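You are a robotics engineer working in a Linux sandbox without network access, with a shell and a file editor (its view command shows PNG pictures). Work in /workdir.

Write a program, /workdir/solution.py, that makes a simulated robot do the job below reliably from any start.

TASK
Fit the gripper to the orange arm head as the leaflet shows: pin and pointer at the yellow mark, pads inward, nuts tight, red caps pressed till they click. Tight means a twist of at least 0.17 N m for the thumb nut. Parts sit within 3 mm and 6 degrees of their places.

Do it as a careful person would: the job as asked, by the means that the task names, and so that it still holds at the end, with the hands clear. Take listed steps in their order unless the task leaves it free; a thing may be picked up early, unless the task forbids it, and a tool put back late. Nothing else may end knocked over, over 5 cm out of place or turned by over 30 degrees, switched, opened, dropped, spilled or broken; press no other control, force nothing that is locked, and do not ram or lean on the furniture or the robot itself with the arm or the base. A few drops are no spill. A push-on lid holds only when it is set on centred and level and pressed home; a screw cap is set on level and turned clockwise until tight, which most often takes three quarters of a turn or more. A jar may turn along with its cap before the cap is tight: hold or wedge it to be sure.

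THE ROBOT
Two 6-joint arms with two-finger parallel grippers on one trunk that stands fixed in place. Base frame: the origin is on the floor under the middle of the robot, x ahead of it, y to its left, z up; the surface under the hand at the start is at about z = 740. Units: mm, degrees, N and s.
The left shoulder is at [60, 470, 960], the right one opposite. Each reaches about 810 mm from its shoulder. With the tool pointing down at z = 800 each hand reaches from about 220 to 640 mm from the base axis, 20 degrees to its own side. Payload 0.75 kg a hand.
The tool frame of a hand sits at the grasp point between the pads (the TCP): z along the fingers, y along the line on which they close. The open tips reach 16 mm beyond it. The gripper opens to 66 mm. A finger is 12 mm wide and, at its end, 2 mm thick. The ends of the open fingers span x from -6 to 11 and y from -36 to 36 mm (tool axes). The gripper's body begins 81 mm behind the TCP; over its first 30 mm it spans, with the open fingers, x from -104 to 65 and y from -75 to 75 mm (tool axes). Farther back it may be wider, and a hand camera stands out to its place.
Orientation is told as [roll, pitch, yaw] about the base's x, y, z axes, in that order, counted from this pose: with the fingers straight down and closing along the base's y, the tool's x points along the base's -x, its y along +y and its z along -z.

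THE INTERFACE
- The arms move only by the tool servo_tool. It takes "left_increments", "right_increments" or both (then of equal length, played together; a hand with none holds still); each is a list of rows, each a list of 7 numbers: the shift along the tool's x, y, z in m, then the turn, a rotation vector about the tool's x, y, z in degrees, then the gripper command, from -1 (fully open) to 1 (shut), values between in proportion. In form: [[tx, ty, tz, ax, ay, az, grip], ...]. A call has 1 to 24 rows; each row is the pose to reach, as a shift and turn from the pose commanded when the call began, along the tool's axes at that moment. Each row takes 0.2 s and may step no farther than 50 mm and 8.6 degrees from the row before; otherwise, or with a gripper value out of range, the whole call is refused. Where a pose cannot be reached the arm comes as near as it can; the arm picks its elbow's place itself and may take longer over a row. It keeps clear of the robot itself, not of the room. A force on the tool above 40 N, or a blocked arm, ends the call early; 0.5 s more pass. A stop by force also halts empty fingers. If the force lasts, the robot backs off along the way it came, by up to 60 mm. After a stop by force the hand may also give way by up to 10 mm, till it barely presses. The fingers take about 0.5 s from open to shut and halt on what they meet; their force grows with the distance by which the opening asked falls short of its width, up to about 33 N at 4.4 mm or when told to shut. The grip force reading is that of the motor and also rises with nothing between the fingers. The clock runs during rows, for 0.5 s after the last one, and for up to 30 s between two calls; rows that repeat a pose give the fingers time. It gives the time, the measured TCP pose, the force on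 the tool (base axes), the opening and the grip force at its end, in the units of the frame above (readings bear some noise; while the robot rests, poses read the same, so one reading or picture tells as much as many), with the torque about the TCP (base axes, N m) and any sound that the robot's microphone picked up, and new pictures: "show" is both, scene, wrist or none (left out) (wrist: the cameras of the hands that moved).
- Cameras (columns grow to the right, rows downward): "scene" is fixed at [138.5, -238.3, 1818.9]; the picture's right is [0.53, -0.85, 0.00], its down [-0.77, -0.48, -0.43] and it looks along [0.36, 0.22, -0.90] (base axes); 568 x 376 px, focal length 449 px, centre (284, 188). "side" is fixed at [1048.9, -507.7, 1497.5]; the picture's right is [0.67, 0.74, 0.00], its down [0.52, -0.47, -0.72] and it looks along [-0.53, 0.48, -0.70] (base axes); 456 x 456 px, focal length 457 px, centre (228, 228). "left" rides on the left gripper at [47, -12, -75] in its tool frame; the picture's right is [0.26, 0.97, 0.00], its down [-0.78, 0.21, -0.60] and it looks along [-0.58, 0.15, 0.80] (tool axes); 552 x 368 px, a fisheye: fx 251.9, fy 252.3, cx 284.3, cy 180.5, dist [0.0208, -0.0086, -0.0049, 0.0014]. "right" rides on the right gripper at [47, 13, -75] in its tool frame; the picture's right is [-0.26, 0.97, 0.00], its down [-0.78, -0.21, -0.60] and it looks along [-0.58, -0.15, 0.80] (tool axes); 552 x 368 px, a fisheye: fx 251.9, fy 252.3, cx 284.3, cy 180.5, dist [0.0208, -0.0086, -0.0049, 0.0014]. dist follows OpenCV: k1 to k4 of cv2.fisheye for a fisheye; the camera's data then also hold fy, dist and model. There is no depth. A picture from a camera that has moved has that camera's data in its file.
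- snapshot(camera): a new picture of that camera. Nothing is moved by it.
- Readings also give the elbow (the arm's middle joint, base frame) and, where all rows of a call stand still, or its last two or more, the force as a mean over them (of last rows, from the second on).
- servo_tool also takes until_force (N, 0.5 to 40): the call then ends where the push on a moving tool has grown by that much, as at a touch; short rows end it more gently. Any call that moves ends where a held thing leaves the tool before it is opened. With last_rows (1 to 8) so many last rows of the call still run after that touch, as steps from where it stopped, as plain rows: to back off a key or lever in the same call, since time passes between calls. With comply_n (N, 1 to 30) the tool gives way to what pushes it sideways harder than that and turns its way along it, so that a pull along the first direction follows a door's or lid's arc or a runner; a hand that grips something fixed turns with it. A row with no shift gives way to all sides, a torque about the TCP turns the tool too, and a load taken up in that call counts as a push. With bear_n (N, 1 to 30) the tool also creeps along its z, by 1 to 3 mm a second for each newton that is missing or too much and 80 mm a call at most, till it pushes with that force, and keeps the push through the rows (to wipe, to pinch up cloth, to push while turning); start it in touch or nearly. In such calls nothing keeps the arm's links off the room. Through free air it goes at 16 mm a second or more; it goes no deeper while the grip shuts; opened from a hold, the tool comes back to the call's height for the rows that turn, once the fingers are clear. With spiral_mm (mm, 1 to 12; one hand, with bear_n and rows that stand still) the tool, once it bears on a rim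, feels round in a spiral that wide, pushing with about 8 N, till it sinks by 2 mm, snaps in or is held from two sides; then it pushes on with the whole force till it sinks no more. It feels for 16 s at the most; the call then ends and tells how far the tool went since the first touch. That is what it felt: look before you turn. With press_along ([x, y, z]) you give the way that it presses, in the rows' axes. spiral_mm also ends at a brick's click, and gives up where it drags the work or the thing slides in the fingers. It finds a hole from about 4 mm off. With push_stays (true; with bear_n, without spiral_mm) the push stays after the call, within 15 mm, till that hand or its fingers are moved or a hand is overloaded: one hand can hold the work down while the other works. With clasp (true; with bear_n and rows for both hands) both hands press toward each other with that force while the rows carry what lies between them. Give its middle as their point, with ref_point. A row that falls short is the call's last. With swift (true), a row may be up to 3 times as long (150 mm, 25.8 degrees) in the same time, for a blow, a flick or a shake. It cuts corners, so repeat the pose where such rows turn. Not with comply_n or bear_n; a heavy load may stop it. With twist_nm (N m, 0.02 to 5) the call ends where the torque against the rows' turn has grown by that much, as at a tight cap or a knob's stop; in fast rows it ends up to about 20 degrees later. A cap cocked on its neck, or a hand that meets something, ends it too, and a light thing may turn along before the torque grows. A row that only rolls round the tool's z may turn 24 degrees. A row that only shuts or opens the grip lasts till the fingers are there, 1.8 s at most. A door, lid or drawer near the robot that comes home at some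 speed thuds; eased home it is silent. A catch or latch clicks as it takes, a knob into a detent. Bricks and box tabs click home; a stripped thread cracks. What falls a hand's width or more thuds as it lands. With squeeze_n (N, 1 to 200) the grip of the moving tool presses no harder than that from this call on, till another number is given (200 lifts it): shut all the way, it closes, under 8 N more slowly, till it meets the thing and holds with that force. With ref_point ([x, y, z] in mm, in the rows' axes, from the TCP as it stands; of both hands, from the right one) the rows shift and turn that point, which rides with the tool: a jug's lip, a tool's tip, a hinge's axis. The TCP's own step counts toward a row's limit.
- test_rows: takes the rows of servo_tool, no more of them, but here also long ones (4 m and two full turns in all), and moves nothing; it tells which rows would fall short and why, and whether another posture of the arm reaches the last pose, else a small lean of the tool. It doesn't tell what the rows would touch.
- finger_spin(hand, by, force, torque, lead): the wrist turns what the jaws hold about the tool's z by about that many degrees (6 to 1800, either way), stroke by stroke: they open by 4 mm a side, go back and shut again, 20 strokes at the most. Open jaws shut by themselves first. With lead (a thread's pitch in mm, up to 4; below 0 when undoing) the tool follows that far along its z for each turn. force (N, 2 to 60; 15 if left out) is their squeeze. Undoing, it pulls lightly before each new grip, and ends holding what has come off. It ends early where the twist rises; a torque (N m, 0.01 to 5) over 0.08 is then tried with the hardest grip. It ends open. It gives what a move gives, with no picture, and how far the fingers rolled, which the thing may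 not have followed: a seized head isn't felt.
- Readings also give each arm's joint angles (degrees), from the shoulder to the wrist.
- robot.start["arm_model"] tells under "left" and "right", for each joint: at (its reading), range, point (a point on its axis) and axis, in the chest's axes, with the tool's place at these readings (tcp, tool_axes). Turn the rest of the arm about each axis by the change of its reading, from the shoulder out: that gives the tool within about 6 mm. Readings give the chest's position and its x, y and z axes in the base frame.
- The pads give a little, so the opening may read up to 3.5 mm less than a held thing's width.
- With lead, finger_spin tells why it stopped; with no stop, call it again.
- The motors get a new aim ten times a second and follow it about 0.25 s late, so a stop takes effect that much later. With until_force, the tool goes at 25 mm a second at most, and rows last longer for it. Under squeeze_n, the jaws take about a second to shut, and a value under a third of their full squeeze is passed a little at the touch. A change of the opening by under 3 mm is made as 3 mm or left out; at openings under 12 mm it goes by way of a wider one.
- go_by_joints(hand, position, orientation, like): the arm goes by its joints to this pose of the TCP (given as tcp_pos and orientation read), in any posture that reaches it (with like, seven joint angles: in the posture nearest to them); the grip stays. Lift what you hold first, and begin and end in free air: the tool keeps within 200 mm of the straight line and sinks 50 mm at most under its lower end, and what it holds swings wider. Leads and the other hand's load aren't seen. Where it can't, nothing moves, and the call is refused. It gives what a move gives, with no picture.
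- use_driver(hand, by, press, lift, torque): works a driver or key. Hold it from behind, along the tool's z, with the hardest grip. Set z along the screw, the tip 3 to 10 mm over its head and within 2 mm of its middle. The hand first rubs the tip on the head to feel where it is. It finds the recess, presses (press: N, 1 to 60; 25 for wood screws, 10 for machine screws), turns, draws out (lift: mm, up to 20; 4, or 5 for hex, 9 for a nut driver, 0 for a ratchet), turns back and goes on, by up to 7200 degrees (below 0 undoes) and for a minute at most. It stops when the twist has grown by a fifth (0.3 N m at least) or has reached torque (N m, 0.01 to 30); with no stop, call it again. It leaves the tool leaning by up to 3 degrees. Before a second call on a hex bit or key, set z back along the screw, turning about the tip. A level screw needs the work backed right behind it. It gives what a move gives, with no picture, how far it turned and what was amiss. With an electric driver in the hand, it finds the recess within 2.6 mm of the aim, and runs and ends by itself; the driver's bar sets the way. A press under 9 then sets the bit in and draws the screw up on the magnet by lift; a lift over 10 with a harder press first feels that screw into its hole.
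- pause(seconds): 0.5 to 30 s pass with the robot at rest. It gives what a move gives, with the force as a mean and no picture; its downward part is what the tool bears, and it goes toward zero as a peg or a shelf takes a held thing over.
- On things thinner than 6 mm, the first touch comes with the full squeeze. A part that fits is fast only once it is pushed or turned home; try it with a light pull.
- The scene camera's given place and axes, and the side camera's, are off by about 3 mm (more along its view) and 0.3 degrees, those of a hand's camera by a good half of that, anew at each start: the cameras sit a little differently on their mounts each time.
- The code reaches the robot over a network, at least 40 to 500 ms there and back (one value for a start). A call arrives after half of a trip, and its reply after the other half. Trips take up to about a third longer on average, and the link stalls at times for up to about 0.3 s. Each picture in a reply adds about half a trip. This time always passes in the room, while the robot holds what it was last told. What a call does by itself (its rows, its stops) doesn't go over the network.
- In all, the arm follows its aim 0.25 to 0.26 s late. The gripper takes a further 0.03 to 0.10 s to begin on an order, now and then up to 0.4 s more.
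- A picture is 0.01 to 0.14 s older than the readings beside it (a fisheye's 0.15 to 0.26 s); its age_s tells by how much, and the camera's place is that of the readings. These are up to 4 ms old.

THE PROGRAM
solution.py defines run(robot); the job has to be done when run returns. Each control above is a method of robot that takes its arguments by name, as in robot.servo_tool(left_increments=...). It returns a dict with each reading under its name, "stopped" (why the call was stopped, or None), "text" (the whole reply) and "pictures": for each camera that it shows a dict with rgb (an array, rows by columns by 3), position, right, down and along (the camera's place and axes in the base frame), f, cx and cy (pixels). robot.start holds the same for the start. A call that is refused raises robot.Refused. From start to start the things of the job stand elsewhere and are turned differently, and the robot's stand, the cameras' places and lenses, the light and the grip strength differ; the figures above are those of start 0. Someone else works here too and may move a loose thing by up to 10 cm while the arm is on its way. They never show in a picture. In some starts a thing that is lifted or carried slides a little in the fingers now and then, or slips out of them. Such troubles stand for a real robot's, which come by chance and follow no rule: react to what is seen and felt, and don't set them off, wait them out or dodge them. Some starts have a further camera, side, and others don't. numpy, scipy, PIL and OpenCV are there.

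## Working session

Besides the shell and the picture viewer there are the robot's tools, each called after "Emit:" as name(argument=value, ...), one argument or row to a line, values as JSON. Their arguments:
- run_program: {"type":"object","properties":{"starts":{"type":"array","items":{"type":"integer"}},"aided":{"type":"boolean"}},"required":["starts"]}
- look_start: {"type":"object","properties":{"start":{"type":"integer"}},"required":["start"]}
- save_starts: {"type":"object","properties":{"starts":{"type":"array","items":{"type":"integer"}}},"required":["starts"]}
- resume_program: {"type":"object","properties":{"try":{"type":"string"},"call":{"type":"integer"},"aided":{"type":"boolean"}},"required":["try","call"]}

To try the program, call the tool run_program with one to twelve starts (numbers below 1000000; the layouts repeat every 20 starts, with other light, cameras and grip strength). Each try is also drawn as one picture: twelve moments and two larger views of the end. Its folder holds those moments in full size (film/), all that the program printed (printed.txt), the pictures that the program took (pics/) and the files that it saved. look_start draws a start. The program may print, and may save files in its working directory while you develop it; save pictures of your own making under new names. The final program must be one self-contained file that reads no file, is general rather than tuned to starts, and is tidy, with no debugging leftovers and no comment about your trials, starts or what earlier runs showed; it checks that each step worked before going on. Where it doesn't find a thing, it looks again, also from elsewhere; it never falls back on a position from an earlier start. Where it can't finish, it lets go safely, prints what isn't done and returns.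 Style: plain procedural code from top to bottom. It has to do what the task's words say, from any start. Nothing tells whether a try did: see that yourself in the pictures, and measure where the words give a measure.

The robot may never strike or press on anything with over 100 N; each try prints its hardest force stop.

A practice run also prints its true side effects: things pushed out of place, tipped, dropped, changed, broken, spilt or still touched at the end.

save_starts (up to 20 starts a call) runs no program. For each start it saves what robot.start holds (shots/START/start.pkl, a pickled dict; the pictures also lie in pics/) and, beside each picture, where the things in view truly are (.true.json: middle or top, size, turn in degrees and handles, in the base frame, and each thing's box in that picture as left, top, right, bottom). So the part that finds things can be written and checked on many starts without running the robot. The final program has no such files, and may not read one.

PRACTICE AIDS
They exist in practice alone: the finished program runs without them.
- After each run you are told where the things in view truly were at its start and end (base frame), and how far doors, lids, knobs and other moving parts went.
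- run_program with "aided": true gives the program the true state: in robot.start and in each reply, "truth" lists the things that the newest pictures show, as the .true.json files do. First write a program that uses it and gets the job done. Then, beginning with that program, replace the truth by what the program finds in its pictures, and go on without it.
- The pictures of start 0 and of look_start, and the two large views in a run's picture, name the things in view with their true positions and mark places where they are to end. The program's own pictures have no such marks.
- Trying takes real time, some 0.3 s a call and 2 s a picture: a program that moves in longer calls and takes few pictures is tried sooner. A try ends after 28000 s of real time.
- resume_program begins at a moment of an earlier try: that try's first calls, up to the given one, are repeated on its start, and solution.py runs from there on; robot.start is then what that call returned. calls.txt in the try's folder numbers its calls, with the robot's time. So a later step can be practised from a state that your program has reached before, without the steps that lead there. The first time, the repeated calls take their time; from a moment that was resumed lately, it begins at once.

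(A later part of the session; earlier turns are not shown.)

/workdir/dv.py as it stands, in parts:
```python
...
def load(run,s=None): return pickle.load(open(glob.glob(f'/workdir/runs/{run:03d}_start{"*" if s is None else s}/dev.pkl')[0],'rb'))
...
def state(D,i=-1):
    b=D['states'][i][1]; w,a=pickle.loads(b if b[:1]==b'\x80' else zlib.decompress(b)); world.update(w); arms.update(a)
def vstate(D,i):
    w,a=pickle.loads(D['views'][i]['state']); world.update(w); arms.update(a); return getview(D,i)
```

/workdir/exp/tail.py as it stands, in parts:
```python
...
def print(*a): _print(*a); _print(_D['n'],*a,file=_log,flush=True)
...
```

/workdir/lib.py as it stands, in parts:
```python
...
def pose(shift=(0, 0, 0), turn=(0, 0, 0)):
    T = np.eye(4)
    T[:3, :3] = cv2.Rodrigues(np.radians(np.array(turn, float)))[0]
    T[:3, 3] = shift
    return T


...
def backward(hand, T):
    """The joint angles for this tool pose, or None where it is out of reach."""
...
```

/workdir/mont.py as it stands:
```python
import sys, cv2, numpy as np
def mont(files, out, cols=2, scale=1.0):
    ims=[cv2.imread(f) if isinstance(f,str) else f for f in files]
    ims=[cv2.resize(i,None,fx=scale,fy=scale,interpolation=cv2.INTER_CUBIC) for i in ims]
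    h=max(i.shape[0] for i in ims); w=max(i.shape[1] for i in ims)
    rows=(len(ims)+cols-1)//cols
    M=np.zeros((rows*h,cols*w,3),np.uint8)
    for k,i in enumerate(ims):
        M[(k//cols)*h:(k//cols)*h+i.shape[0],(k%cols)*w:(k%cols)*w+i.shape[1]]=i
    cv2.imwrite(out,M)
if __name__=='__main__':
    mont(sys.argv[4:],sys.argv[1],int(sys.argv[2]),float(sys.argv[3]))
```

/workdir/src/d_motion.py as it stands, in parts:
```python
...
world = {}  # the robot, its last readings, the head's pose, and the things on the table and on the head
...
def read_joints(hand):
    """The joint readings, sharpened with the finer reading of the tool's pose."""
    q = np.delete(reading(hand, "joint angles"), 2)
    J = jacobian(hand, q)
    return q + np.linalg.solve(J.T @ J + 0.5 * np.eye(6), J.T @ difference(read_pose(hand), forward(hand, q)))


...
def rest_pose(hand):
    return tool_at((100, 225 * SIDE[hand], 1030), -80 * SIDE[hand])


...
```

```bash
cd /workdir; for s in 60 61 62 63 64 65 67 73; do echo "== $s"; grep -E "PECK (pin|washer)|DIR|SEAT|\[st|\[sh|\[he" runs/021_start$s/log.txt | sed 's/PECK //; s/trims//; s/  */ /g' | cut -c1-120 | head -24; done
```

```text
== 60
 74 DIR [ 0.79 -0.61] lean 24 left
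 80 pin off [0. 0.] [1.26 0.87 0.88 0.61] z0 1.0 z -0.8 -1.0 xy [ 0.5 -1.8] [ 0.8 -1.8]
 87 pin off [ 0.8 -0.6] [1.61 0.37 0.77 1.18] z0 2.2 z -2.3 -2.5 xy [ 0.1 -0.2] [ 0.7 -0.9]
 94 pin off [-0.8 0.6] [0.9 0.57 1.21 1.36] z0 1.9 z -2.6 -5.7 xy [ 0.1 -0.4] [-0.6 0.4]
 101 pin off [0.6 0.8] [1. 0.4 0.26 1.04] z0 2.9 z -2.7 -5.2 xy [-0.5 0.2] [-0.7 0.7]
 108 pin off [-0.6 -0.8] [1.25 0.84 1.37 0.25] z0 0.8 z -1.0 -1.3 xy [ 1.2 -1.9] [ 1.3 -1.7]
 115 pin off [ 1.4 -1.1] [2.14 0.32 0.84 0.85] z0 1.3 z -0.6 -0.9 xy [ 3.2 -1.8] [ 3.2 -2.4]
 122 pin off [-1.4 1.1] [0.86 1.52 0.34 1.1 ] z0 1.4 z -2.5 -4.5 xy [-1.1 0.2] [-1.6 1. ]
 129 pin off [1.1 1.4] [0.79 0.61 0.39 0.77] z0 1.6 z -1.4 -1.6 xy [1.1 0.1] [ 1.1 -0.4]
 136 pin off [-1.1 -1.4] [0.85 0.35 0.52 0.04] z0 2.0 z -1.1 -1.2 xy [ 0.2 -2.6] [ 0.7 -2.5]
 138 SEAT again [-0.5 0. -1. ]
 144 pin off [0. 0.] [1.34 0.6 0.45 1.39] z0 1.5 z -1.4 -2.7 xy [ 0.7 -1.9] [ 0.8 -1. ]
 150 pin off [ 0.8 -0.6] [1.17 0.5 0.53 1.15] z0 0.7 z -3.1 -3.1 xy [ 1.8 -1.7] [ 1.8 -1.7]
 162 [st] stopped in row 1 (left hand): the held thing left the tool; the commanded pose is now the measured one
 189 DIR [0.84 0.55] lean 16 right
 195 washer off [0. 0.] [0.65 0.37 3.07 0.47] z0 1.3 z -0.5 -0.6 xy [2. 2.4] [2.1 2.5]
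 202 washer off [0.8 0.5] [2.45 1.34 0.55 0.82] z0 1.6 z -1.0 -8.3 xy [1.6 1. ] [-0.1 -0. ]
 209 washer off [-0.8 -0.5] [0.8 0.3 0.38 0.43] z0 1.3 z -1.4 -6.5 xy [-0.8 0.5] [-0.5 -0.6]
 215 washer off [-0.5 0.8] [0.54 0.45 0.17 0.9 ] z0 1.7 z -3.1 -3.1 xy [0.3 0.8] [0.3 0.8]
 221 washer off [ 0.5 -0.8] [3.23 0.88 2.36 1.21] z0 1.7 z -5.0 -5.0 xy [ 0.8 -0.3] [ 0.8 -0.3]
 228 washer off [1.5 1. ] [0.56 0.47 0.9 1.22] z0 1.6 z -3.0 -8.7 xy [1.6 1.4] [0.4 0.3]
 235 washer off [-1.5 -1. ] [1.38 1.29 0.89 0.43] z0 4.2 z -2.1 -7.0 xy [0.4 0.6] [0.4 0.1]
 242 washer off [-1. 1.5] [1.38 1.34 1.13 0.77] z0 0.3 z -2.0 -6.5 xy [0.6 1.7] [0.3 0.5]
 249 washer off [ 1. -1.5] [0.24 0.44 0.06 0.63] z0 1.7 z -1.4 -4.9 xy [ 2.2 -0.2] [0.7 0.1]
== 61
 75 DIR [ 0.81 -0.59] lean 24 left
 81 pin off [0. 0.] [1.37 1.53 0.67 0.28] z0 2.4 z -1.2 -8.2 xy [ 0.3 -0.6] [-0.9 0.3]
 88 pin off [ 0.8 -0.6] [0.27 1.61 1.22 1.53] z0 0.9 z 0.6 0.5 xy [ 2.8 -2.6] [ 3. -2.6]
 94 pin off [-0.8 0.6] [2.02 1.22 0.39 1.36] z0 4.5 z -4.6 -4.6 xy [-1. 0.1] [-1. 0.1]
 101 pin off [0.6 0.8] [0.8 1.02 1.18 1.12] z0 1.0 z -0.2 -1.3 xy [ 1.3 -0.3] [ 0.3 -0.5]
 108 pin off [-0.6 -0.8] [1.63 0.84 0.51 0.08] z0 0.1 z -0.9 -5.5 xy [ 0. -1.7] [-0.3 -0.3]
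 115 pin off [ 1.5 -1.1] [1.75 1.57 0.54 0.69] z0 1.3 z 0.3 -5.2 xy [ 2.4 -3.1] [ 0.5 -1.1]
 122 pin off [-1.5 1.1] [1.42 0.36 1.16 0.55] z0 -0.3 z -0.9 -2.1 xy [-0.2 -0.4] [ 0.3 -1. ]
 129 pin off [1.1 1.5] [0.15 1.93 1.2 0.85] z0 0.9 z -2.7 -4.4 xy [ 0.6 -1.2] [ 0.3 -0.8]
 135 pin off [-1.1 -1.5] [1.11 1.12 1.62 0.74] z0 0.9 z -5.0 -5.0 xy [ 0.1 -1.2] [ 0.1 -1.2]
 137 SEAT again [-0.1 -0.2 0.8]
 143 pin off [0. 0.] [1.26 0.73 1. 1.17] z0 -0.7 z -1.3 -6.1 xy [ 1.6 -1. ] [ 0.3 -0.1]
 185 DIR [0.81 0.58] lean 16 right
 191 washer off [0. 0.] [0.83 1.93 0.73 0.9 ] z0 2.6 z -1.4 -7.9 xy [0.7 1.1] [ 0.2 -0.9]
 198 washer off [0.8 0.6] [0.52 1.11 1.36 0.49] z0 1.0 z -1.0 -6.6 xy [1.4 1. ] [0.1 0.1]
 205 washer off [-0.8 -0.6] [1.63 0.25 0.47 1.5 ] z0 1.3 z -2.4 -6.4 xy [-0. 0.2] [-0. -0.9]
 212 washer off [-0.6 0.8] [1.02 0.96 0.47 1.31] z0 4.4 z -0.6 -0.6 xy [0.8 3.3] [0.9 3.3]
 219 washer off [ 0.6 -0.8] [1.84 0.59 0.46 0.55] z0 2.5 z -1.4 -7.3 xy [1.7 0.3] [-0.2 -0.5]
 226 washer off [1.5 1.1] [1.28 0.35 0.65 1.24] z0 3.2 z -1.8 -7.9 xy [1.2 0.9] [ 0.6 -0.9]
 233 washer off [-1.5 -1.1] [0.63 1.09 0.68 1.12] z0 3.2 z -0.7 -4.1 xy [-0.7 -0.1] [ 0.4 -0.7]
 240 washer off [-1.1 1.5] [0.56 0.27 0.71 0.6 ] z0 1.7 z -0.6 -0.7 xy [0.4 2.9] [0.5 3. ]
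 246 washer off [ 1.1 -1.5] [1.91 0.38 0.58 0.7 ] z0 1.4 z -3.8 -3.8 xy [ 1.2 -0.6] [ 1.2 -0.6]
 248 SEAT again [ 0.6 -0.6 -0.3]
 253 washer off [0. 0.] [2.5 0.8 0.64 0.74] z0 2.3 z -5.0 -5.0 xy [0.4 0.3] [0.4 0.3]
== 62
 76 DIR [ 0.8 -0.6] lean 31 left
 82 pin off [0. 0.] [1.72 0.36 0.25 0.26] z0 3.1 z -0.8 -6.6 xy [ 1. -0.9] [-0.3 -0.5]
 89 pin off [ 0.8 -0.6] [2.11 1.18 1.49 2.14] z0 3.0 z -2.8 -7.2 xy [-0.5 -0.5] [-1.1 0.6]
 96 pin off [-0.8 0.6] [0.99 1.27 0.56 0.68] z0 -0.0 z -1.9 -5.7 xy [-0.9 0.4] [-1.4 1.1]
 103 pin off [0.6 0.8] [0.9 0.63 0.29 0.22] z0 1.7 z -0.7 -6.9 xy [ 1.1 -0.2] [-0.9 0.7]
 110 pin off [-0.6 -0.8] [0.76 0.8 1.31 0.21] z0 1.0 z -0.3 -0.3 xy [ 1.5 -2.6] [ 1.4 -2.6]
 117 pin off [ 1.4 -1.1] [0.84 0.77 0.65 0.31] z0 2.3 z -0.4 -0.4 xy [ 2.7 -3. ] [ 2.9 -3.3]
 123 pin off [-1.4 1.1] [1.14 0.52 0.1 0.15] z0 2.7 z -3.4 -3.4 xy [-0.3 0.6] [-0.3 0.6]
 130 pin off [1.1 1.4] [1.88 1.73 0.72 1.17] z0 1.6 z -0.3 -0.3 xy [2.6 0.4] [2.6 0.5]
 137 pin off [-1.1 -1.4] [1.24 1.05 1.58 1.4 ] z0 3.0 z -0.1 -0.3 xy [ 0.1 -2.9] [ 0.8 -3.4]
 139 SEAT again [-0.6 0.1 -0.4]
 144 pin off [0. 0.] [2.24 0.5 1.74 1.58] z0 3.3 z -3.7 -3.7 xy [-0.5 -0.2] [-0.5 -0.2]
 184 DIR [0.8 0.6] lean 16 right
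 189 washer off [0. 0.] [3.06 0.65 1.37 0.55] z0 -0.1 z -6.3 -6.3 xy [-0.1 -0.3] [-0.1 -0.3]
 195 washer off [0.8 0.6] [0.98 1.08 0.36 1.21] z0 2.4 z -5.7 -5.7 xy [-0.7 0.1] [-0.7 0.1]
 202 washer off [-0.8 -0.6] [0.26 2.01 0.63 0.44] z0 2.3 z -2.2 -7.1 xy [-0. 1.] [-0.4 -0.5]
 209 washer off [-0.6 0.8] [1.14 1.11 1.2 0.93] z0 0.5 z -1.2 -6.6 xy [0.5 1.2] [-0.8 0.7]
 216 washer off [ 0.6 -0.8] [1.6 0.35 0.74 1.42] z0 3.9 z -1.7 -7.5 xy [ 1. -0.] [-0.6 -0.5]
 223 washer off [1.4 1.1] [1.48 0.93 0.95 1.01] z0 0.8 z -2.5 -8.1 xy [1.4 1.9] [0.6 0.8]
 230 washer off [-1.4 -1.1] [1.89 1.18 1.38 0.28] z0 1.0 z -0.4 -2.8 xy [0.4 0.4] [0.5 0.6]
 236 washer off [-1.1 1.4] [1.66 0.46 1.12 0.6 ] z0 2.4 z -3.3 -3.3 xy [0.3 1.2] [0.3 1.2]
 242 washer off [ 1.1 -1.4] [1.17 0.73 0.94 0.92] z0 1.3 z -3.3 -3.3 xy [0.8 0.6] [0.8 0.6]
 244 SEAT again [ 0.4 -0.2 0. ]
 249 washer off [0. 0.] [1.13 0.65 0.58 0.87] z0 4.7 z -6.2 -6.2 xy [0.3 0.4] [0.3 0.4]
== 63
 73 DIR [ 0.66 -0.75] lean 8 left
 78 pin off [0. 0.] [1.16 0.73 0.61 1.15] z0 2.9 z -5.0 -5.0 xy [-0.6 0. ] [-0.6 0. ]
 85 pin off [ 0.7 -0.7] [0.67 0.53 2.19 0.83] z0 2.7 z -0.8 -0.9 xy [ 1.5 -2.3] [ 1.5 -2.3]
 91 pin off [-0.7 0.7] [0.6 0.34 0.88 0.35] z0 2.4 z -5.5 -5.5 xy [-0.5 0.4] [-0.5 0.4]
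 98 pin off [0.7 0.7] [0.33 1.23 1.66 0.57] z0 1.0 z -1.3 -2.4 xy [ 1.2 -0.9] [ 0.3 -0.4]
 105 pin off [-0.7 -0.7] [0.49 0.33 0.88 0.4 ] z0 1.3 z -1.8 -2.2 xy [-0.2 -1.4] [-0.2 -0.8]
 112 pin off [ 1.2 -1.3] [2.45 1.44 0.64 0.5 ] z0 0.8 z -1.9 -9.1 xy [ 0.2 -0.8] [-0.6 0.3]
 118 pin off [-1.2 1.3] [0.86 1.71 0.25 0.76] z0 2.9 z -6.5 -6.5 xy [-0.7 0.4] [-0.7 0.4]
 125 pin off [1.3 1.2] [0.19 0.94 1.07 0.21] z0 1.7 z -0.8 -0.9 xy [2.7 0.7] [2.8 0.4]
 132 pin off [-1.3 -1.2] [0.46 0.47 0.05 0.79] z0 1.0 z -1.7 -2.6 xy [-0.8 -1.6] [-0.1 -1. ]
 134 SEAT again [-0.3 -0.1 -0.9]
 140 pin off [0. 0.] [0.7 0.62 0.47 0.64] z0 1.6 z -1.1 -6.8 xy [ 0.5 -0.6] [-0.4 0.5]
 179 DIR [ 0.81 -0.58] lean 16 left
 184 washer off [0. 0.] [1.14 0.99 0.27 1. ] z0 2.0 z -4.5 -4.5 xy [0.4 0.1] [0.4 0.1]
 191 washer off [ 0.8 -0.6] [0.78 0.4 0.39 0.26] z0 2.7 z -1.7 -9.3 xy [ 1.1 -1.2] [0.1 0.1]
 198 washer off [-0.8 0.6] [0.55 1.26 0.87 0.69] z0 1.9 z -2.8 -6.3 xy [ 0.8 -0.5] [-0. -0.]
 205 washer off [0.6 0.8] [0.53 0.4 0.62 0.58] z0 1.7 z -0.6 -4.8 xy [ 1.7 -0.4] [-0.1 0.2]
 211 washer off [-0.6 -0.8] [1.3 0.16 0.29 0.46] z0 2.1 z -5.5 -5.5 xy [-0.2 -0.4] [-0.2 -0.4]
 217 washer off [ 1.5 -1. ] [1.7 1.09 0.31 1.31] z0 4.1 z -7.0 -7.0 xy [ 0.4 -0. ] [ 0.4 -0. ]
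 223 washer off [-1.5 1. ] [1.03 0.84 0.56 0.33] z0 1.5 z -3.2 -3.2 xy [0.1 0.3] [0.1 0.3]
 229 washer off [1. 1.5] [1.28 0.2 1.12 0.59] z0 1.2 z -3.2 -3.2 xy [ 0.8 -0.1] [ 0.8 -0.1]
 235 washer off [-1. -1.5] [1.6 1.02 0.27 0.41] z0 2.0 z -5.2 -5.2 xy [ 0.3 -0.9] [ 0.3 -0.9]
 237 SEAT again [-0.1 -0.2 0.1]
 243 washer off [0. 0.] [1.33 0.21 0.49 1.17] z0 0.5 z -2.8 -8.1 xy [ 0.5 -0.8] [-0.3 0.4]
== 64
 76 DIR [ 0.78 -0.62] lean 31 left
 82 pin off [0. 0.] [1.28 1.05 1.61 1.5 ] z0 -0.1 z -0.4 -5.4 xy [ 0.6 -1.2] [0.4 0.5]
 89 pin off [ 0.8 -0.6] [0.98 1.13 0.22 1. ] z0 2.3 z 0.2 -0.0 xy [ 2.8 -1.9] [ 2.6 -1.6]
 96 pin off [-0.8 0.6] [2.4 1.68 1.64 1.12] z0 3.1 z -2.3 -6.4 xy [0. 0.8] [-0.1 1.3]
 103 pin off [0.6 0.8] [3.36 1.6 1.36 0.73] z0 -0.3 z -0.3 -7.1 xy [ 1.2 -0.3] [-0.1 1.1]
 110 pin off [-0.6 -0.8] [2.12 1.76 2.24 1. ] z0 1.8 z 0.5 0.3 xy [ 1.1 -2.4] [ 1.5 -2.3]
 117 pin off [ 1.4 -1.1] [0.62 0.87 0.88 0.85] z0 4.0 z 0.5 0.4 xy [ 3.3 -3.6] [ 3.2 -3.3]
 124 pin off [-1.4 1.1] [4. 0.98 1.65 0.64] z0 0.2 z -1.4 -5.7 xy [-0.4 0.8] [-1. 2.1]
 131 pin off [1.1 1.4] [1.6 0.55 0.36 0.68] z0 1.5 z -0.6 0.1 xy [1.2 0.4] [ 2.1 -0.8]
 138 pin off [-1.1 -1.4] [2.25 0.51 0.7 0.46] z0 2.6 z 0.3 0.2 xy [ 0.7 -1.9] [ 1.3 -2. ]
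 140 SEAT again [0.3 0.6 0.5]
 146 pin off [0. 0.] [1.04 1.15 2.28 0.51] z0 0.7 z -1.7 -5.3 xy [-1.1 0.2] [-0.6 1. ]
 185 DIR [0.83 0.56] lean 16 right
 191 washer off [0. 0.] [0.59 2.32 1.41 0.67] z0 0.6 z -1.7 -8.7 xy [0.3 1. ] [-0.1 -0.5]
 198 washer off [0.8 0.6] [0.61 0.79 0.73 1.43] z0 1.9 z -0.2 -0.5 xy [1.4 2.3] [1.6 2.3]
 204 washer off [-0.8 -0.6] [1.85 0.97 0.97 0.72] z0 1.1 z -3.3 -3.3 xy [-0.5 0.5] [-0.5 0.5]
 211 washer off [-0.6 0.8] [1.67 1.37 1.13 0.43] z0 -0.9 z -2.8 -6.2 xy [-0.6 0.4] [-0.4 -0.2]
 218 washer off [ 0.6 -0.8] [0.61 1.1 1.26 0.91] z0 -0.1 z -0.5 -6.8 xy [ 1.9 -0.5] [-0.1 -0.1]
 225 washer off [1.5 1. ] [1.08 1.63 0.49 1.77] z0 0.5 z -1.7 -8.6 xy [1.3 0.9] [0.1 0.1]
 232 washer off [-1.5 -1. ] [2.29 0.67 0.9 0.83] z0 3.8 z -1.6 -4.2 xy [0.7 0.6] [-0.2 0.4]
 239 washer off [-1. 1.5] [1.86 1.15 1.02 1.44] z0 2.4 z -1.1 -8.3 xy [0. 1.1] [0.1 0.3]
 246 washer off [ 1. -1.5] [2. 0.99 0.58 0.5 ] z0 2.9 z -1.0 -8.6 xy [ 2.4 -0.1] [0.1 0. ]
 248 SEAT again [-0.2 0.2 0.2]
 253 washer off [0. 0.] [1.9 0.75 0.98 0.76] z0 1.8 z -3.5 -3.5 xy [0.8 1. ] [0.8 1. ]
== 65
 81 DIR [ 0.67 -0.74] lean 8 left
 87 pin off [0. 0.] [0.63 0.5 1.05 0.62] z0 1.4 z -1.2 -6.1 xy [ 0.9 -0.6] [-0.6 0.3]
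 94 pin off [ 0.7 -0.7] [1.36 1.88 1.93 0.77] z0 4.8 z 0.2 0.1 xy [ 1.8 -2.4] [ 2.1 -2.9]
 100 pin off [-0.7 0.7] [2.47 0.7 0.66 0.43] z0 1.7 z -5.9 -5.9 xy [-0.6 0.1] [-0.6 0.1]
 107 pin off [0.7 0.7] [1.65 0.53 0.85 0.46] z0 1.2 z -1.3 -7.6 xy [0.9 0.2] [-0.5 0.5]
 113 pin off [-0.7 -0.7] [0.53 1.28 1.26 4.35] z0 5.2 z -5.4 -5.4 xy [-0.7 0.2] [-0.7 0.2]
 120 pin off [ 1.2 -1.3] [0.84 1.21 0.76 0.74] z0 1.4 z -0.6 -6.6 xy [ 0.9 -1.2] [0.1 0.2]
 126 pin off [-1.2 1.3] [1.63 0.35 0.51 0.43] z0 3.2 z -3.0 -3.0 xy [-0.5 -0.1] [-0.5 -0.1]
 133 pin off [1.3 1.2] [0.58 0.89 1. 0.52] z0 2.2 z -1.2 -6.4 xy [ 1.1 -0.2] [-0.4 0.4]
 140 pin off [-1.3 -1.2] [0.11 1.09 1.32 0.75] z0 0.1 z -1.5 -7.6 xy [-0.1 -1.1] [-0.7 0.2]
 142 SEAT again [-0.1 0.1 -0.2]
 147 pin off [0. 0.] [0.39 1.17 0.52 1.78] z0 3.0 z -4.5 -4.5 xy [ 0.1 -0.3] [ 0.1 -0.3]
 186 DIR [ 0.83 -0.55] lean 16 left
 191 washer off [0. 0.] [0.82 1.09 0.68 0.83] z0 1.6 z -4.6 -4.6 xy [ 0. -0.1] [ 0. -0.1]
 198 washer off [ 0.8 -0.6] [1.36 0.99 0.44 0.54] z0 1.5 z -1.5 -6.8 xy [ 1. -1.] [-0.3 -0. ]
 204 washer off [-0.8 0.6] [0.14 0.24 0.7 0.37] z0 1.3 z -3.4 -3.4 xy [-0.5 -0.7] [-0.5 -0.7]
 211 washer off [0.6 0.8] [1.2 0.48 0.62 0.56] z0 -0.4 z -1.9 -4.6 xy [0.1 0.3] [-0. 0.2]
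 217 washer off [-0.6 -0.8] [0.09 1.4 0.14 0.25] z0 2.9 z -4.2 -4.2 xy [-0.1 -0.9] [-0.1 -0.9]
 223 washer off [ 1.5 -1. ] [0.83 0.6 1.37 1.14] z0 0.9 z -5.1 -5.1 xy [ 0.8 -1.1] [ 0.8 -1.1]
 230 washer off [-1.5 1. ] [1.39 1.61 1.84 0.47] z0 1.0 z -2.4 -5.6 xy [-0.5 -0.9] [-0.5 0. ]
 237 washer off [1. 1.5] [0.76 1.32 1.5 1.36] z0 1.9 z -2.1 -7.2 xy [ 0.9 -0.6] [-0. 0.3]
 244 washer off [-1. -1.5] [1. 1.52 0.34 0.78] z0 3.2 z 0.1 -0.5 xy [ 0.9 -3.9] [ 1.1 -4.4]
 246 SEAT again [-0.4 -0.2 0.3]
 252 washer off [0. 0.] [2.32 0.7 1.1 1.01] z0 2.7 z -1.2 -4.6 xy [ 0.2 -0.4] [ 0.7 -0.3]
== 67
 78 DIR [ 0.81 -0.59] lean 38 left
 84 pin off [0. 0.] [0.59 0.88 2.27 1.02] z0 1.4 z -2.4 -4.5 xy [ 0.6 -0.6] [ 0.5 -0.7]
 91 pin off [ 0.8 -0.6] [0.24 0.54 0.6 0.69] z0 0.7 z -2.2 -7.0 xy [ 1.8 -0.9] [ 0.6 -0.4]
 98 pin off [-0.8 0.6] [1.33 0.42 1.57 1.03] z0 1.9 z -1.7 -4.1 xy [-0.5 -1.6] [ 0.1 -0.3]
 105 pin off [0.6 0.8] [0.8 1.17 1.19 0.94] z0 3.9 z -2.5 -7.7 xy [1.2 0.2] [-0.9 1.1]
 112 pin off [-0.6 -0.8] [1.43 1.77 0.43 0.75] z0 0.7 z -1.0 -3.0 xy [-1.3 -2.3] [-0.3 0.1]
 119 pin off [ 1.5 -1.1] [1.53 1.31 0.58 1.17] z0 0.6 z -1.2 -1.4 xy [ 2.4 -2. ] [ 2.6 -2.1]
 126 pin off [-1.5 1.1] [1.02 0.62 0.6 0.51] z0 2.2 z -2.3 -6.3 xy [-1. 0.] [-1.2 1.5]
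 133 pin off [1.1 1.5] [1.62 0.17 0.29 0.24] z0 2.0 z -2.3 -3.1 xy [0.3 0.7] [-0.3 0.5]
 140 pin off [-1.1 -1.5] [0.55 0.71 1.32 1.76] z0 4.0 z -2.1 -2.5 xy [-0.6 -0.6] [ 0.1 -0.4]
 142 SEAT again [-0.1 0. -0.1]
 148 pin off [0. 0.] [0.85 1.11 1.55 0.33] z0 0.9 z -2.1 -7.9 xy [ 0.1 -0.7] [-0.3 2.9]
 193 DIR [0.85 0.52] lean 8 right
 198 washer off [0. 0.] [1.26 0.89 0.62 0.94] z0 3.0 z -3.6 -3.6 xy [ 0.7 -0.7] [ 0.7 -0.7]
 204 washer off [0.9 0.5] [0.61 0.08 0.27 0.12] z0 2.5 z -5.8 -5.8 xy [0.5 0.2] [0.5 0.2]
 210 washer off [-0.9 -0.5] [0.51 0.38 0.13 0.4 ] z0 0.8 z -3.8 -3.8 xy [ 0.1 -0.4] [ 0.1 -0.4]
 216 washer off [-0.5 0.9] [1.18 0.97 0.88 1.07] z0 2.6 z -6.3 -6.3 xy [-0.2 0. ] [-0.2 0. ]
 223 washer off [ 0.5 -0.9] [0.84 1.01 1.38 0.32] z0 1.3 z -1.2 -8.3 xy [2. 0.8] [ 0.3 -0.5]
 230 washer off [1.5 0.9] [0.54 1.93 0.56 0.73] z0 0.9 z -0.3 -0.3 xy [2.3 2.7] [2.4 2.7]
 236 washer off [-1.5 -0.9] [2.36 0.11 0.38 0.37] z0 2.5 z -3.1 -3.1 xy [ 0.1 -0. ] [ 0.1 -0. ]
 243 washer off [-0.9 1.5] [0.69 1.22 1.03 3.11] z0 7.0 z -0.5 -0.9 xy [-0.9 1.6] [-0.5 1.5]
 249 washer off [ 0.9 -1.5] [1.82 1.18 0.27 0.64] z0 -0.4 z -5.1 -5.1 xy [ 0.7 -0.7] [ 0.7 -0.7]
 251 SEAT again [0.3 0. 0.2]
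 256 washer off [0. 0.] [1.46 0.32 0.39 0.28] z0 2.7 z -4.2 -4.2 xy [0.2 0. ] [0.2 0. ]
== 73
 82 DIR [0.31 0.95] lean -36 right
 88 pin off [0. 0.] [3.9 2.61 1.48 1.14] z0 -1.3 z -1.6 -1.9 xy [0.7 0.3] [1.3 0.3]
 95 pin off [0.3 0.9] [1.45 0.33 0.97 0.35] z0 0.6 z -1.5 -2.3 xy [2. 1.5] [2.5 0.3]
 102 pin off [-0.3 -0.9] [0.34 0.57 1.31 0.71] z0 -1.0 z -1.1 -2.0 xy [-0.6 -1.1] [ 1.3 -0.6]
 109 pin off [-0.9 0.3] [0.95 0.93 0.24 0.4 ] z0 2.0 z -2.2 -2.3 xy [2.1 0.2] [2.2 0.2]
 116 pin off [ 0.9 -0.3] [2.36 1.59 0.87 0.37] z0 2.3 z -1.9 -2.4 xy [1.7 0.8] [2.6 0.3]
 123 pin off [0.6 1.7] [1.06 0.69 0.63 0.7 ] z0 -0.6 z -1.7 -2.7 xy [1.7 1.4] [ 3. -0.1]
 130 pin off [-0.6 -1.7] [1.11 0.83 1.13 1.05] z0 1.0 z -1.6 -2.5 xy [ 0.8 -0.9] [ 2.4 -0.5]
 137 pin off [-1.7 0.6] [2.78 2.15 2.47 1.01] z0 1.1 z -1.5 -2.1 xy [-0.5 1.7] [0.6 1. ]
 144 pin off [ 1.7 -0.6] [1.17 1.08 1.03 0.6 ] z0 3.2 z -1.9 -2.8 xy [2.3 0.4] [3.2 0.3]
 146 SEAT again [0.4 0.3 0.2]
 152 pin off [0. 0.] [0.27 0.54 1.27 1.59] z0 3.5 z -2.8 -2.9 xy [1.6 0.8] [1.4 0.5]
 159 pin off [0.3 0.9] [0.75 0.71 0.64 0.86] z0 1.9 z -0.2 -3.0 xy [1.3 3. ] [2.2 1.2]
 196 DIR [0.84 0.54] lean 16 right
 202 washer off [0. 0.] [0.26 0.68 0.85 2.07] z0 2.6 z -0.2 -8.7 xy [2. 1.1] [0.1 0.6]
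 208 washer off [0.8 0.5] [3.81 0.18 0.33 1.99] z0 4.8 z -6.3 -6.3 xy [0.4 0.3] [0.4 0.3]
 215 washer off [-0.8 -0.5] [0.9 0.8 0.24 0.37] z0 1.7 z -1.7 -2.5 xy [0.2 0.2] [0.2 0.4]
 221 washer off [-0.5 0.8] [0.13 0.14 0.31 0.33] z0 0.4 z -3.1 -3.1 xy [0.2 0.9] [0.2 0.9]
 228 washer off [ 0.5 -0.8] [0.23 1.57 1.7 0.62] z0 0.2 z -3.0 -5.7 xy [1.1 0. ] [0.4 0.1]
 235 washer off [1.5 1. ] [1.09 1.12 1.31 0.72] z0 2.5 z 0.7 -7.3 xy [2.7 1.7] [0.4 1.1]
 242 washer off [-1.5 -1. ] [1.44 0.37 0.21 1.19] z0 1.7 z -1.5 -4.2 xy [0.3 0.5] [0.3 0.6]
 249 washer off [-1. 1.5] [0.72 0.09 0.21 1.29] z0 1.5 z -0.1 -6.9 xy [1.2 1.8] [0.2 0.9]
 256 washer off [ 1. -1.5] [1.1 0.86 0.94 0.51] z0 1.9 z -2.0 -6.6 xy [1.3 0.4] [0.5 0.1]
 258 SEAT again [0.6 0.5 2.2]
```

```bash
cd /workdir && cat > s3.py <<'EOF'
from dv import *
s=int(sys.argv[1]); hand=sys.argv[2]; a,b=int(sys.argv[3]),int(sys.argv[4])
D=load(21,s); state(D,-1) if D['states'] else vstate(D,-1); sent=None; pq=pc=None
for n,(c,k,r) in enumerate(D['calls'],1):
    if 'left_tcp_pos' not in r: continue
    world['reading']=r
    if c=='go_by_joints' and k['hand']==hand: sent=rest_pose(hand); continue
    rows=k.get(hand+'_increments')
    if rows is None: continue
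    x=np.array(rows[-1]); sent=sent@pose(x[:3]*1e3,x[3:6]); qc=backward(hand,sent); q=read_joints(hand)
    if a<=n<=b: print(n,len(rows),'dcmd',(qc-pc).round(2),'dq',(q-pq).round(2),'lag',(qc-q).round(2))
    pq,pc=q,qc
EOF
python s3.py 65 left 82 140
```

```text
82 3 dcmd [ 0.29  1.64  1.34  0.29 -0.69 -0.46] dq [-0.05  0.18  0.7   0.2  -0.77 -0.  ] lag [ 0.03 -0.55 -0.48  0.04  0.08 -0.2 ]
83 1 dcmd [-0.05  0.02  0.1   0.1  -0.3  -0.1 ] dq [-0.    0.05 -0.02  0.   -0.04 -0.  ] lag [-0.02 -0.58 -0.36  0.13 -0.18 -0.3 ]
84 1 dcmd [ 0.    0.06  0.1   0.03 -0.18 -0.07] dq [-0.01  0.25  0.01 -0.03 -0.02 -0.01] lag [-0.01 -0.77 -0.28  0.19 -0.35 -0.36]
85 1 dcmd [-0.01  0.07  0.03  0.07 -0.18 -0.08] dq [-0.    0.01  0.02  0.01 -0.15 -0.01] lag [-0.02 -0.71 -0.27  0.25 -0.37 -0.42]
86 4 dcmd [-0.    0.35  0.59  0.07 -0.98 -0.11] dq [-0.    0.26  0.03  0.04 -0.55  0.02] lag [-0.02 -0.63  0.29  0.28 -0.81 -0.55]
87 2 dcmd [-0.    0.45  0.03 -0.02  0.32  0.01] dq [ 0.02  0.33  0.32  0.1  -0.18 -0.36] lag [-0.04 -0.51  0.01  0.16 -0.31 -0.17]
88 7 dcmd [ 0.02 -2.38 -2.31 -0.03  1.97  0.24] dq [ 0.02 -0.25 -1.93  0.01  1.87  0.02] lag [-0.05 -2.64 -0.37  0.12 -0.21  0.05]
89 1 dcmd [ 0.03  1.94  0.17 -0.19  0.25  0.13] dq [-0.04 -0.01  0.19 -0.16 -0.26 -0.  ] lag [ 0.02 -0.69 -0.39  0.09  0.31  0.19]
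90 1 dcmd [-0.04  0.06  0.16  0.2  -0.1   0.04] dq [0.   0.3  0.1  0.01 0.51 0.02] lag [-0.03 -0.93 -0.33  0.28 -0.31  0.21]
91 1 dcmd [ 0.01  0.08  0.05  0.03 -0.5   0.06] dq [ 0.    0.05 -0.08  0.03 -0.87  0.15] lag [-0.02 -0.9  -0.2   0.28  0.06  0.12]
92 1 dcmd [ 0.   -0.74 -0.45  0.01  0.43 -0.14] dq [ 0.01 -0.03 -0.53  0.19  1.07  0.03] lag [-0.03 -1.61 -0.13  0.1  -0.58 -0.06]
93 5 dcmd [ 0.01  1.24  0.92 -0.18 -1.28 -0.21] dq [ 0.    0.16  0.63 -0.09 -1.28 -0.07] lag [-0.02 -0.53  0.16  0.01 -0.57 -0.2 ]
94 3 dcmd [ 0.    0.26  0.4  -0.03 -0.05  0.35] dq [-0.   -0.22  0.48  0.03 -0.64  0.02] lag [-0.02 -0.05  0.07 -0.05  0.02  0.14]
95 3 dcmd [-0.01 -2.68 -1.65  0.17  0.52  0.03] dq [-0.   -0.15 -1.57  0.04  1.32 -0.07] lag [-0.02 -2.57 -0.01  0.07 -0.78  0.24]
96 2 dcmd [-0.    1.84  0.23 -0.14  1.58  0.01] dq [ 0.    0.01  0.2  -0.27  0.98  0.14] lag [-0.03 -0.74  0.01  0.2  -0.18  0.11]
97 2 dcmd [ 0.01  0.16  0.37  0.15 -0.14 -0.16] dq [ 0.01  0.27  0.03 -0.01  0.29 -0.04] lag [-0.03 -0.85  0.35  0.36 -0.61 -0.  ]
98 2 dcmd [ 0.01  0.12  0.14  0.03 -0.03  0.18] dq [ 0.03  0.02  0.65  0.19 -0.61  0.19] lag [-0.05 -0.75 -0.15  0.2  -0.03 -0.01]
99 1 dcmd [ 0.02 -0.75  0.13 -0.2  -0.33 -0.36] dq [-0.03 -0.   -0.   -0.09 -0.15 -0.  ] lag [ 0.   -1.5  -0.02  0.09 -0.21 -0.37]
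100 4 dcmd [-0.02  1.08  0.64  0.09 -0.91 -0.09] dq [-0.03  0.15  1.24  0.19 -1.66 -0.57] lag [ 0.01 -0.56 -0.63 -0.01  0.54  0.11]
101 6 dcmd [-0.03 -2.33 -1.46  0.16  1.18 -0.01] dq [-0.03 -0.47 -1.34  0.02  1.97 -0.02] lag [ 0.   -2.42 -0.75  0.13 -0.25  0.11]
102 1 dcmd [-0.03  0.9   0.27 -0.32 -0.13  0.21] dq [ 0.02  0.03 -0.04 -0.42 -0.53  0.22] lag [-0.05 -1.55 -0.43  0.23  0.14  0.1 ]
103 1 dcmd [0.03 0.85 0.57 0.08 0.15 0.13] dq [ 0.01 -0.    0.19  0.05  0.3   0.  ] lag [-0.03 -0.7  -0.06  0.27 -0.02  0.23]
104 1 dcmd [ 0.01  0.06  0.16 -0.07 -0.45  0.08] dq [-0.04  0.1   0.21  0.12 -0.23  0.13] lag [ 0.02 -0.74 -0.1   0.07 -0.24  0.19]
105 1 dcmd [-0.04 -0.73  0.06 -0.03 -0.21  0.01] dq [ 0.04  0.01  0.23 -0.02 -0.48  0.07] lag [-0.06 -1.48 -0.28  0.06  0.02  0.13]
106 4 dcmd [ 0.04  1.07  0.64 -0.09 -1.05 -0.18] dq [ 0.01  0.08  0.36 -0.07 -0.64 -0.02] lag [-0.03 -0.49  0.    0.03 -0.39 -0.03]
107 2 dcmd [ 0.01  0.27  0.37 -0.04 -0.02  0.01] dq [ 0.03  0.46  0.33  0.13 -0.38  0.02] lag [-0.05 -0.67  0.04 -0.13 -0.03 -0.04]
108 7 dcmd [ 0.02 -2.27 -2.51  0.23  2.14  0.27] dq [ 0.02 -0.93 -1.66 -0.08  1.56  0.13] lag [-0.05 -2.02 -0.81  0.17  0.56  0.09]
109 3 dcmd [ 0.03  1.49  1.05  0.24 -0.53 -0.36] dq [-0.01  0.01  1.05  0.19 -0.38 -0.02] lag [-0.02 -0.53 -0.82  0.22  0.41 -0.25]
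110 1 dcmd [-0.01 -0.01  0.16  0.06 -0.44 -0.05] dq [ 0.04  0.16  0.01 -0.03  0.12  0.04] lag [-0.06 -0.7  -0.66  0.31 -0.15 -0.33]
111 1 dcmd [ 0.04  0.05  0.04 -0.09 -0.23 -0.  ] dq [-0.03  0.42 -0.34  0.03  0.19 -0.02] lag [ 0.01 -1.07 -0.28  0.19 -0.58 -0.31]
112 1 dcmd [-0.04 -0.71 -0.98  0.14 -0.   -0.05] dq [ 0.   -0.01 -0.81  0.11 -0.39 -0.02] lag [-0.03 -1.77 -0.45  0.22 -0.2  -0.34]
113 5 dcmd [ 0.01  1.26  1.76 -0.12 -0.48 -0.06] dq [-0.06  0.13  1.76 -0.04 -1.02 -0.29] lag [ 0.04 -0.64 -0.44  0.14  0.34 -0.11]
114 6 dcmd [-0.06 -2.46 -1.25  0.02  1.27  0.22] dq [-0.01 -0.85 -0.53  0.03  1.46 -0.04] lag [-0.02 -2.24 -1.17  0.14  0.15  0.15]
115 1 dcmd [-0.01  0.51  1.52 -0.11 -1.39  0.02] dq [-0.01  0.03  0.21 -0.24 -1.08  0.35] lag [-0.02 -1.76  0.14  0.27 -0.16 -0.19]
116 1 dcmd [-0.    0.79  0.09  0.18 -0.28 -0.38] dq [ 0.01 -0.01  0.22  0.44 -0.34 -0.25] lag [-0.03 -0.96  0.01  0.01 -0.1  -0.31]
117 1 dcmd [ 0.01  0.02  0.08 -0.25 -0.21  0.34] dq [ 0.01  0.01  0.1  -0.14 -0.23  0.03] lag [-0.03 -0.95  0.   -0.1  -0.08 -0.  ]
118 1 dcmd [ 0.01  0.04  0.1  -0.11 -0.15  0.03] dq [-0.02  0.08  0.14  0.05 -0.14 -0.03] lag [-0.   -0.99 -0.04 -0.26 -0.08  0.06]
119 4 dcmd [-0.02  0.35  0.62 -0.05 -1.02 -0.22] dq [-0.   -0.    0.41 -0.14 -0.5  -0.  ] lag [-0.02 -0.64  0.17 -0.17 -0.6  -0.16]
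120 3 dcmd [-0.    0.22  0.48 -0.02 -0.11  0.  ] dq [ 0.03  0.12  0.91 -0.15 -0.82 -0.  ] lag [-0.05 -0.53 -0.26 -0.04  0.12 -0.16]
121 7 dcmd [ 0.04 -2.62 -1.88 -0.07  1.82  0.25] dq [ 0.01 -0.73 -1.18 -0.04  2.07  0.02] lag [-0.02 -2.42 -0.96 -0.07 -0.13  0.07]
122 1 dcmd [0.   1.48 1.   0.08 0.3  0.04] dq [ 0.01 -0.    0.18 -0.01  0.41  0.03] lag [-0.03 -0.94 -0.13  0.02 -0.24  0.08]
123 1 dcmd [ 0.01  0.06  0.16  0.   -0.61  0.04] dq [-0.02  0.02  0.01  0.07 -0.51  0.01] lag [-0.   -0.9   0.01 -0.04 -0.33  0.11]
124 2 dcmd [-0.02  0.1   0.18 -0.01 -0.19  0.01] dq [-0.01  0.03  0.3  -0.08 -0.38  0.02] lag [-0.02 -0.82 -0.11  0.02 -0.15  0.1 ]
125 1 dcmd [-0.01  0.05  0.15  0.11 -0.2  -0.18] dq [-0.   -0.    0.04  0.   -0.01  0.06] lag [-0.02 -0.77  0.    0.12 -0.35 -0.14]
126 5 dcmd [-0.    0.43  0.75  0.07 -1.12 -0.2 ] dq [-0.01  0.38  0.52  0.25 -1.21 -0.02] lag [-0.01 -0.72  0.22 -0.06 -0.25 -0.33]
127 5 dcmd [-0.01 -2.05 -1.99  0.07  1.46  0.47] dq [ 0.01 -0.27 -1.33 -0.06  1.42 -0.  ] lag [-0.03 -2.5  -0.43  0.07 -0.21  0.15]
128 1 dcmd [ 0.01  1.75  0.5  -0.64  0.28 -0.01] dq [-0.01  0.01  0.29 -0.42  0.06  0.02] lag [-0.01 -0.75 -0.23 -0.15  0.02  0.11]
129 1 dcmd [-0.01  0.03  0.12 -0.04 -0.44 -0.17] dq [-0.    0.03  0.13 -0.07 -0.07  0.01] lag [-0.02 -0.76 -0.24 -0.12 -0.36 -0.07]
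130 1 dcmd [-0.    0.04  0.08 -0.01 -0.25 -0.  ] dq [ 0.02  0.04  0.2   0.01 -0.74 -0.03] lag [-0.04 -0.76 -0.37 -0.14  0.13 -0.04]
131 1 dcmd [ 0.02 -0.74  0.06 -0.06  0.14  0.18] dq [-0.   -0.    0.03  0.04  0.12 -0.  ] lag [-0.01 -1.5  -0.33 -0.23  0.15  0.15]
132 4 dcmd [-0.01  1.12  0.68 -0.03 -1.17 -0.38] dq [ 0.08  0.02  0.65 -0.02 -0.98 -0.  ] lag [-0.1  -0.4  -0.31 -0.25 -0.04 -0.22]
133 2 dcmd [ 0.08  0.17  0.58 -0.22 -0.22  0.45] dq [ 0.18  0.23  0.56 -0.27 -0.47  0.02] lag [-0.21 -0.46 -0.29 -0.2   0.21  0.2 ]
134 7 dcmd [ 0.19 -2.47 -2.12  0.05  1.75 -0.03] dq [ 0.01 -0.17 -2.01  0.02  2.34  0.01] lag [-0.02 -2.76 -0.4  -0.17 -0.38  0.16]
135 1 dcmd [ 0.01  1.24 -0.39  0.47  0.64  0.18] dq [ 0.01 -0.09 -0.06  0.37  0.23  0.13] lag [-0.02 -1.42 -0.73 -0.07  0.03  0.21]
136 2 dcmd [ 0.    0.79  0.66 -0.05 -0.49  0.07] dq [-0.01  0.03 -0.03 -0.22 -0.1   0.34] lag [-0.02 -0.65 -0.03  0.11 -0.36 -0.07]
137 2 dcmd [-0.    0.16  0.3   0.23 -0.25 -0.38] dq [-0.02  0.22  0.1   0.21 -0.4  -0.02] lag [-0.   -0.72  0.17  0.13 -0.21 -0.43]
138 1 dcmd [-0.02  0.11  0.14  0.06  0.18 -0.08] dq [ 0.02  0.29  0.19  0.08  0.12 -0.24] lag [-0.04 -0.9   0.12  0.11 -0.15 -0.27]
139 3 dcmd [ 0.02  0.32  0.49 -0.14 -1.05  0.33] dq [-0.05  0.18 -0.01 -0.18 -0.44 -0.08] lag [ 0.03 -0.76  0.62  0.14 -0.77  0.13]
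140 2 dcmd [-0.05  0.42  0.09  0.19  0.26 -0.06] dq [-0.04  0.3   0.62 -0.01 -0.61  0.06] lag [ 0.02 -0.64  0.09  0.34  0.11  0.01]
```

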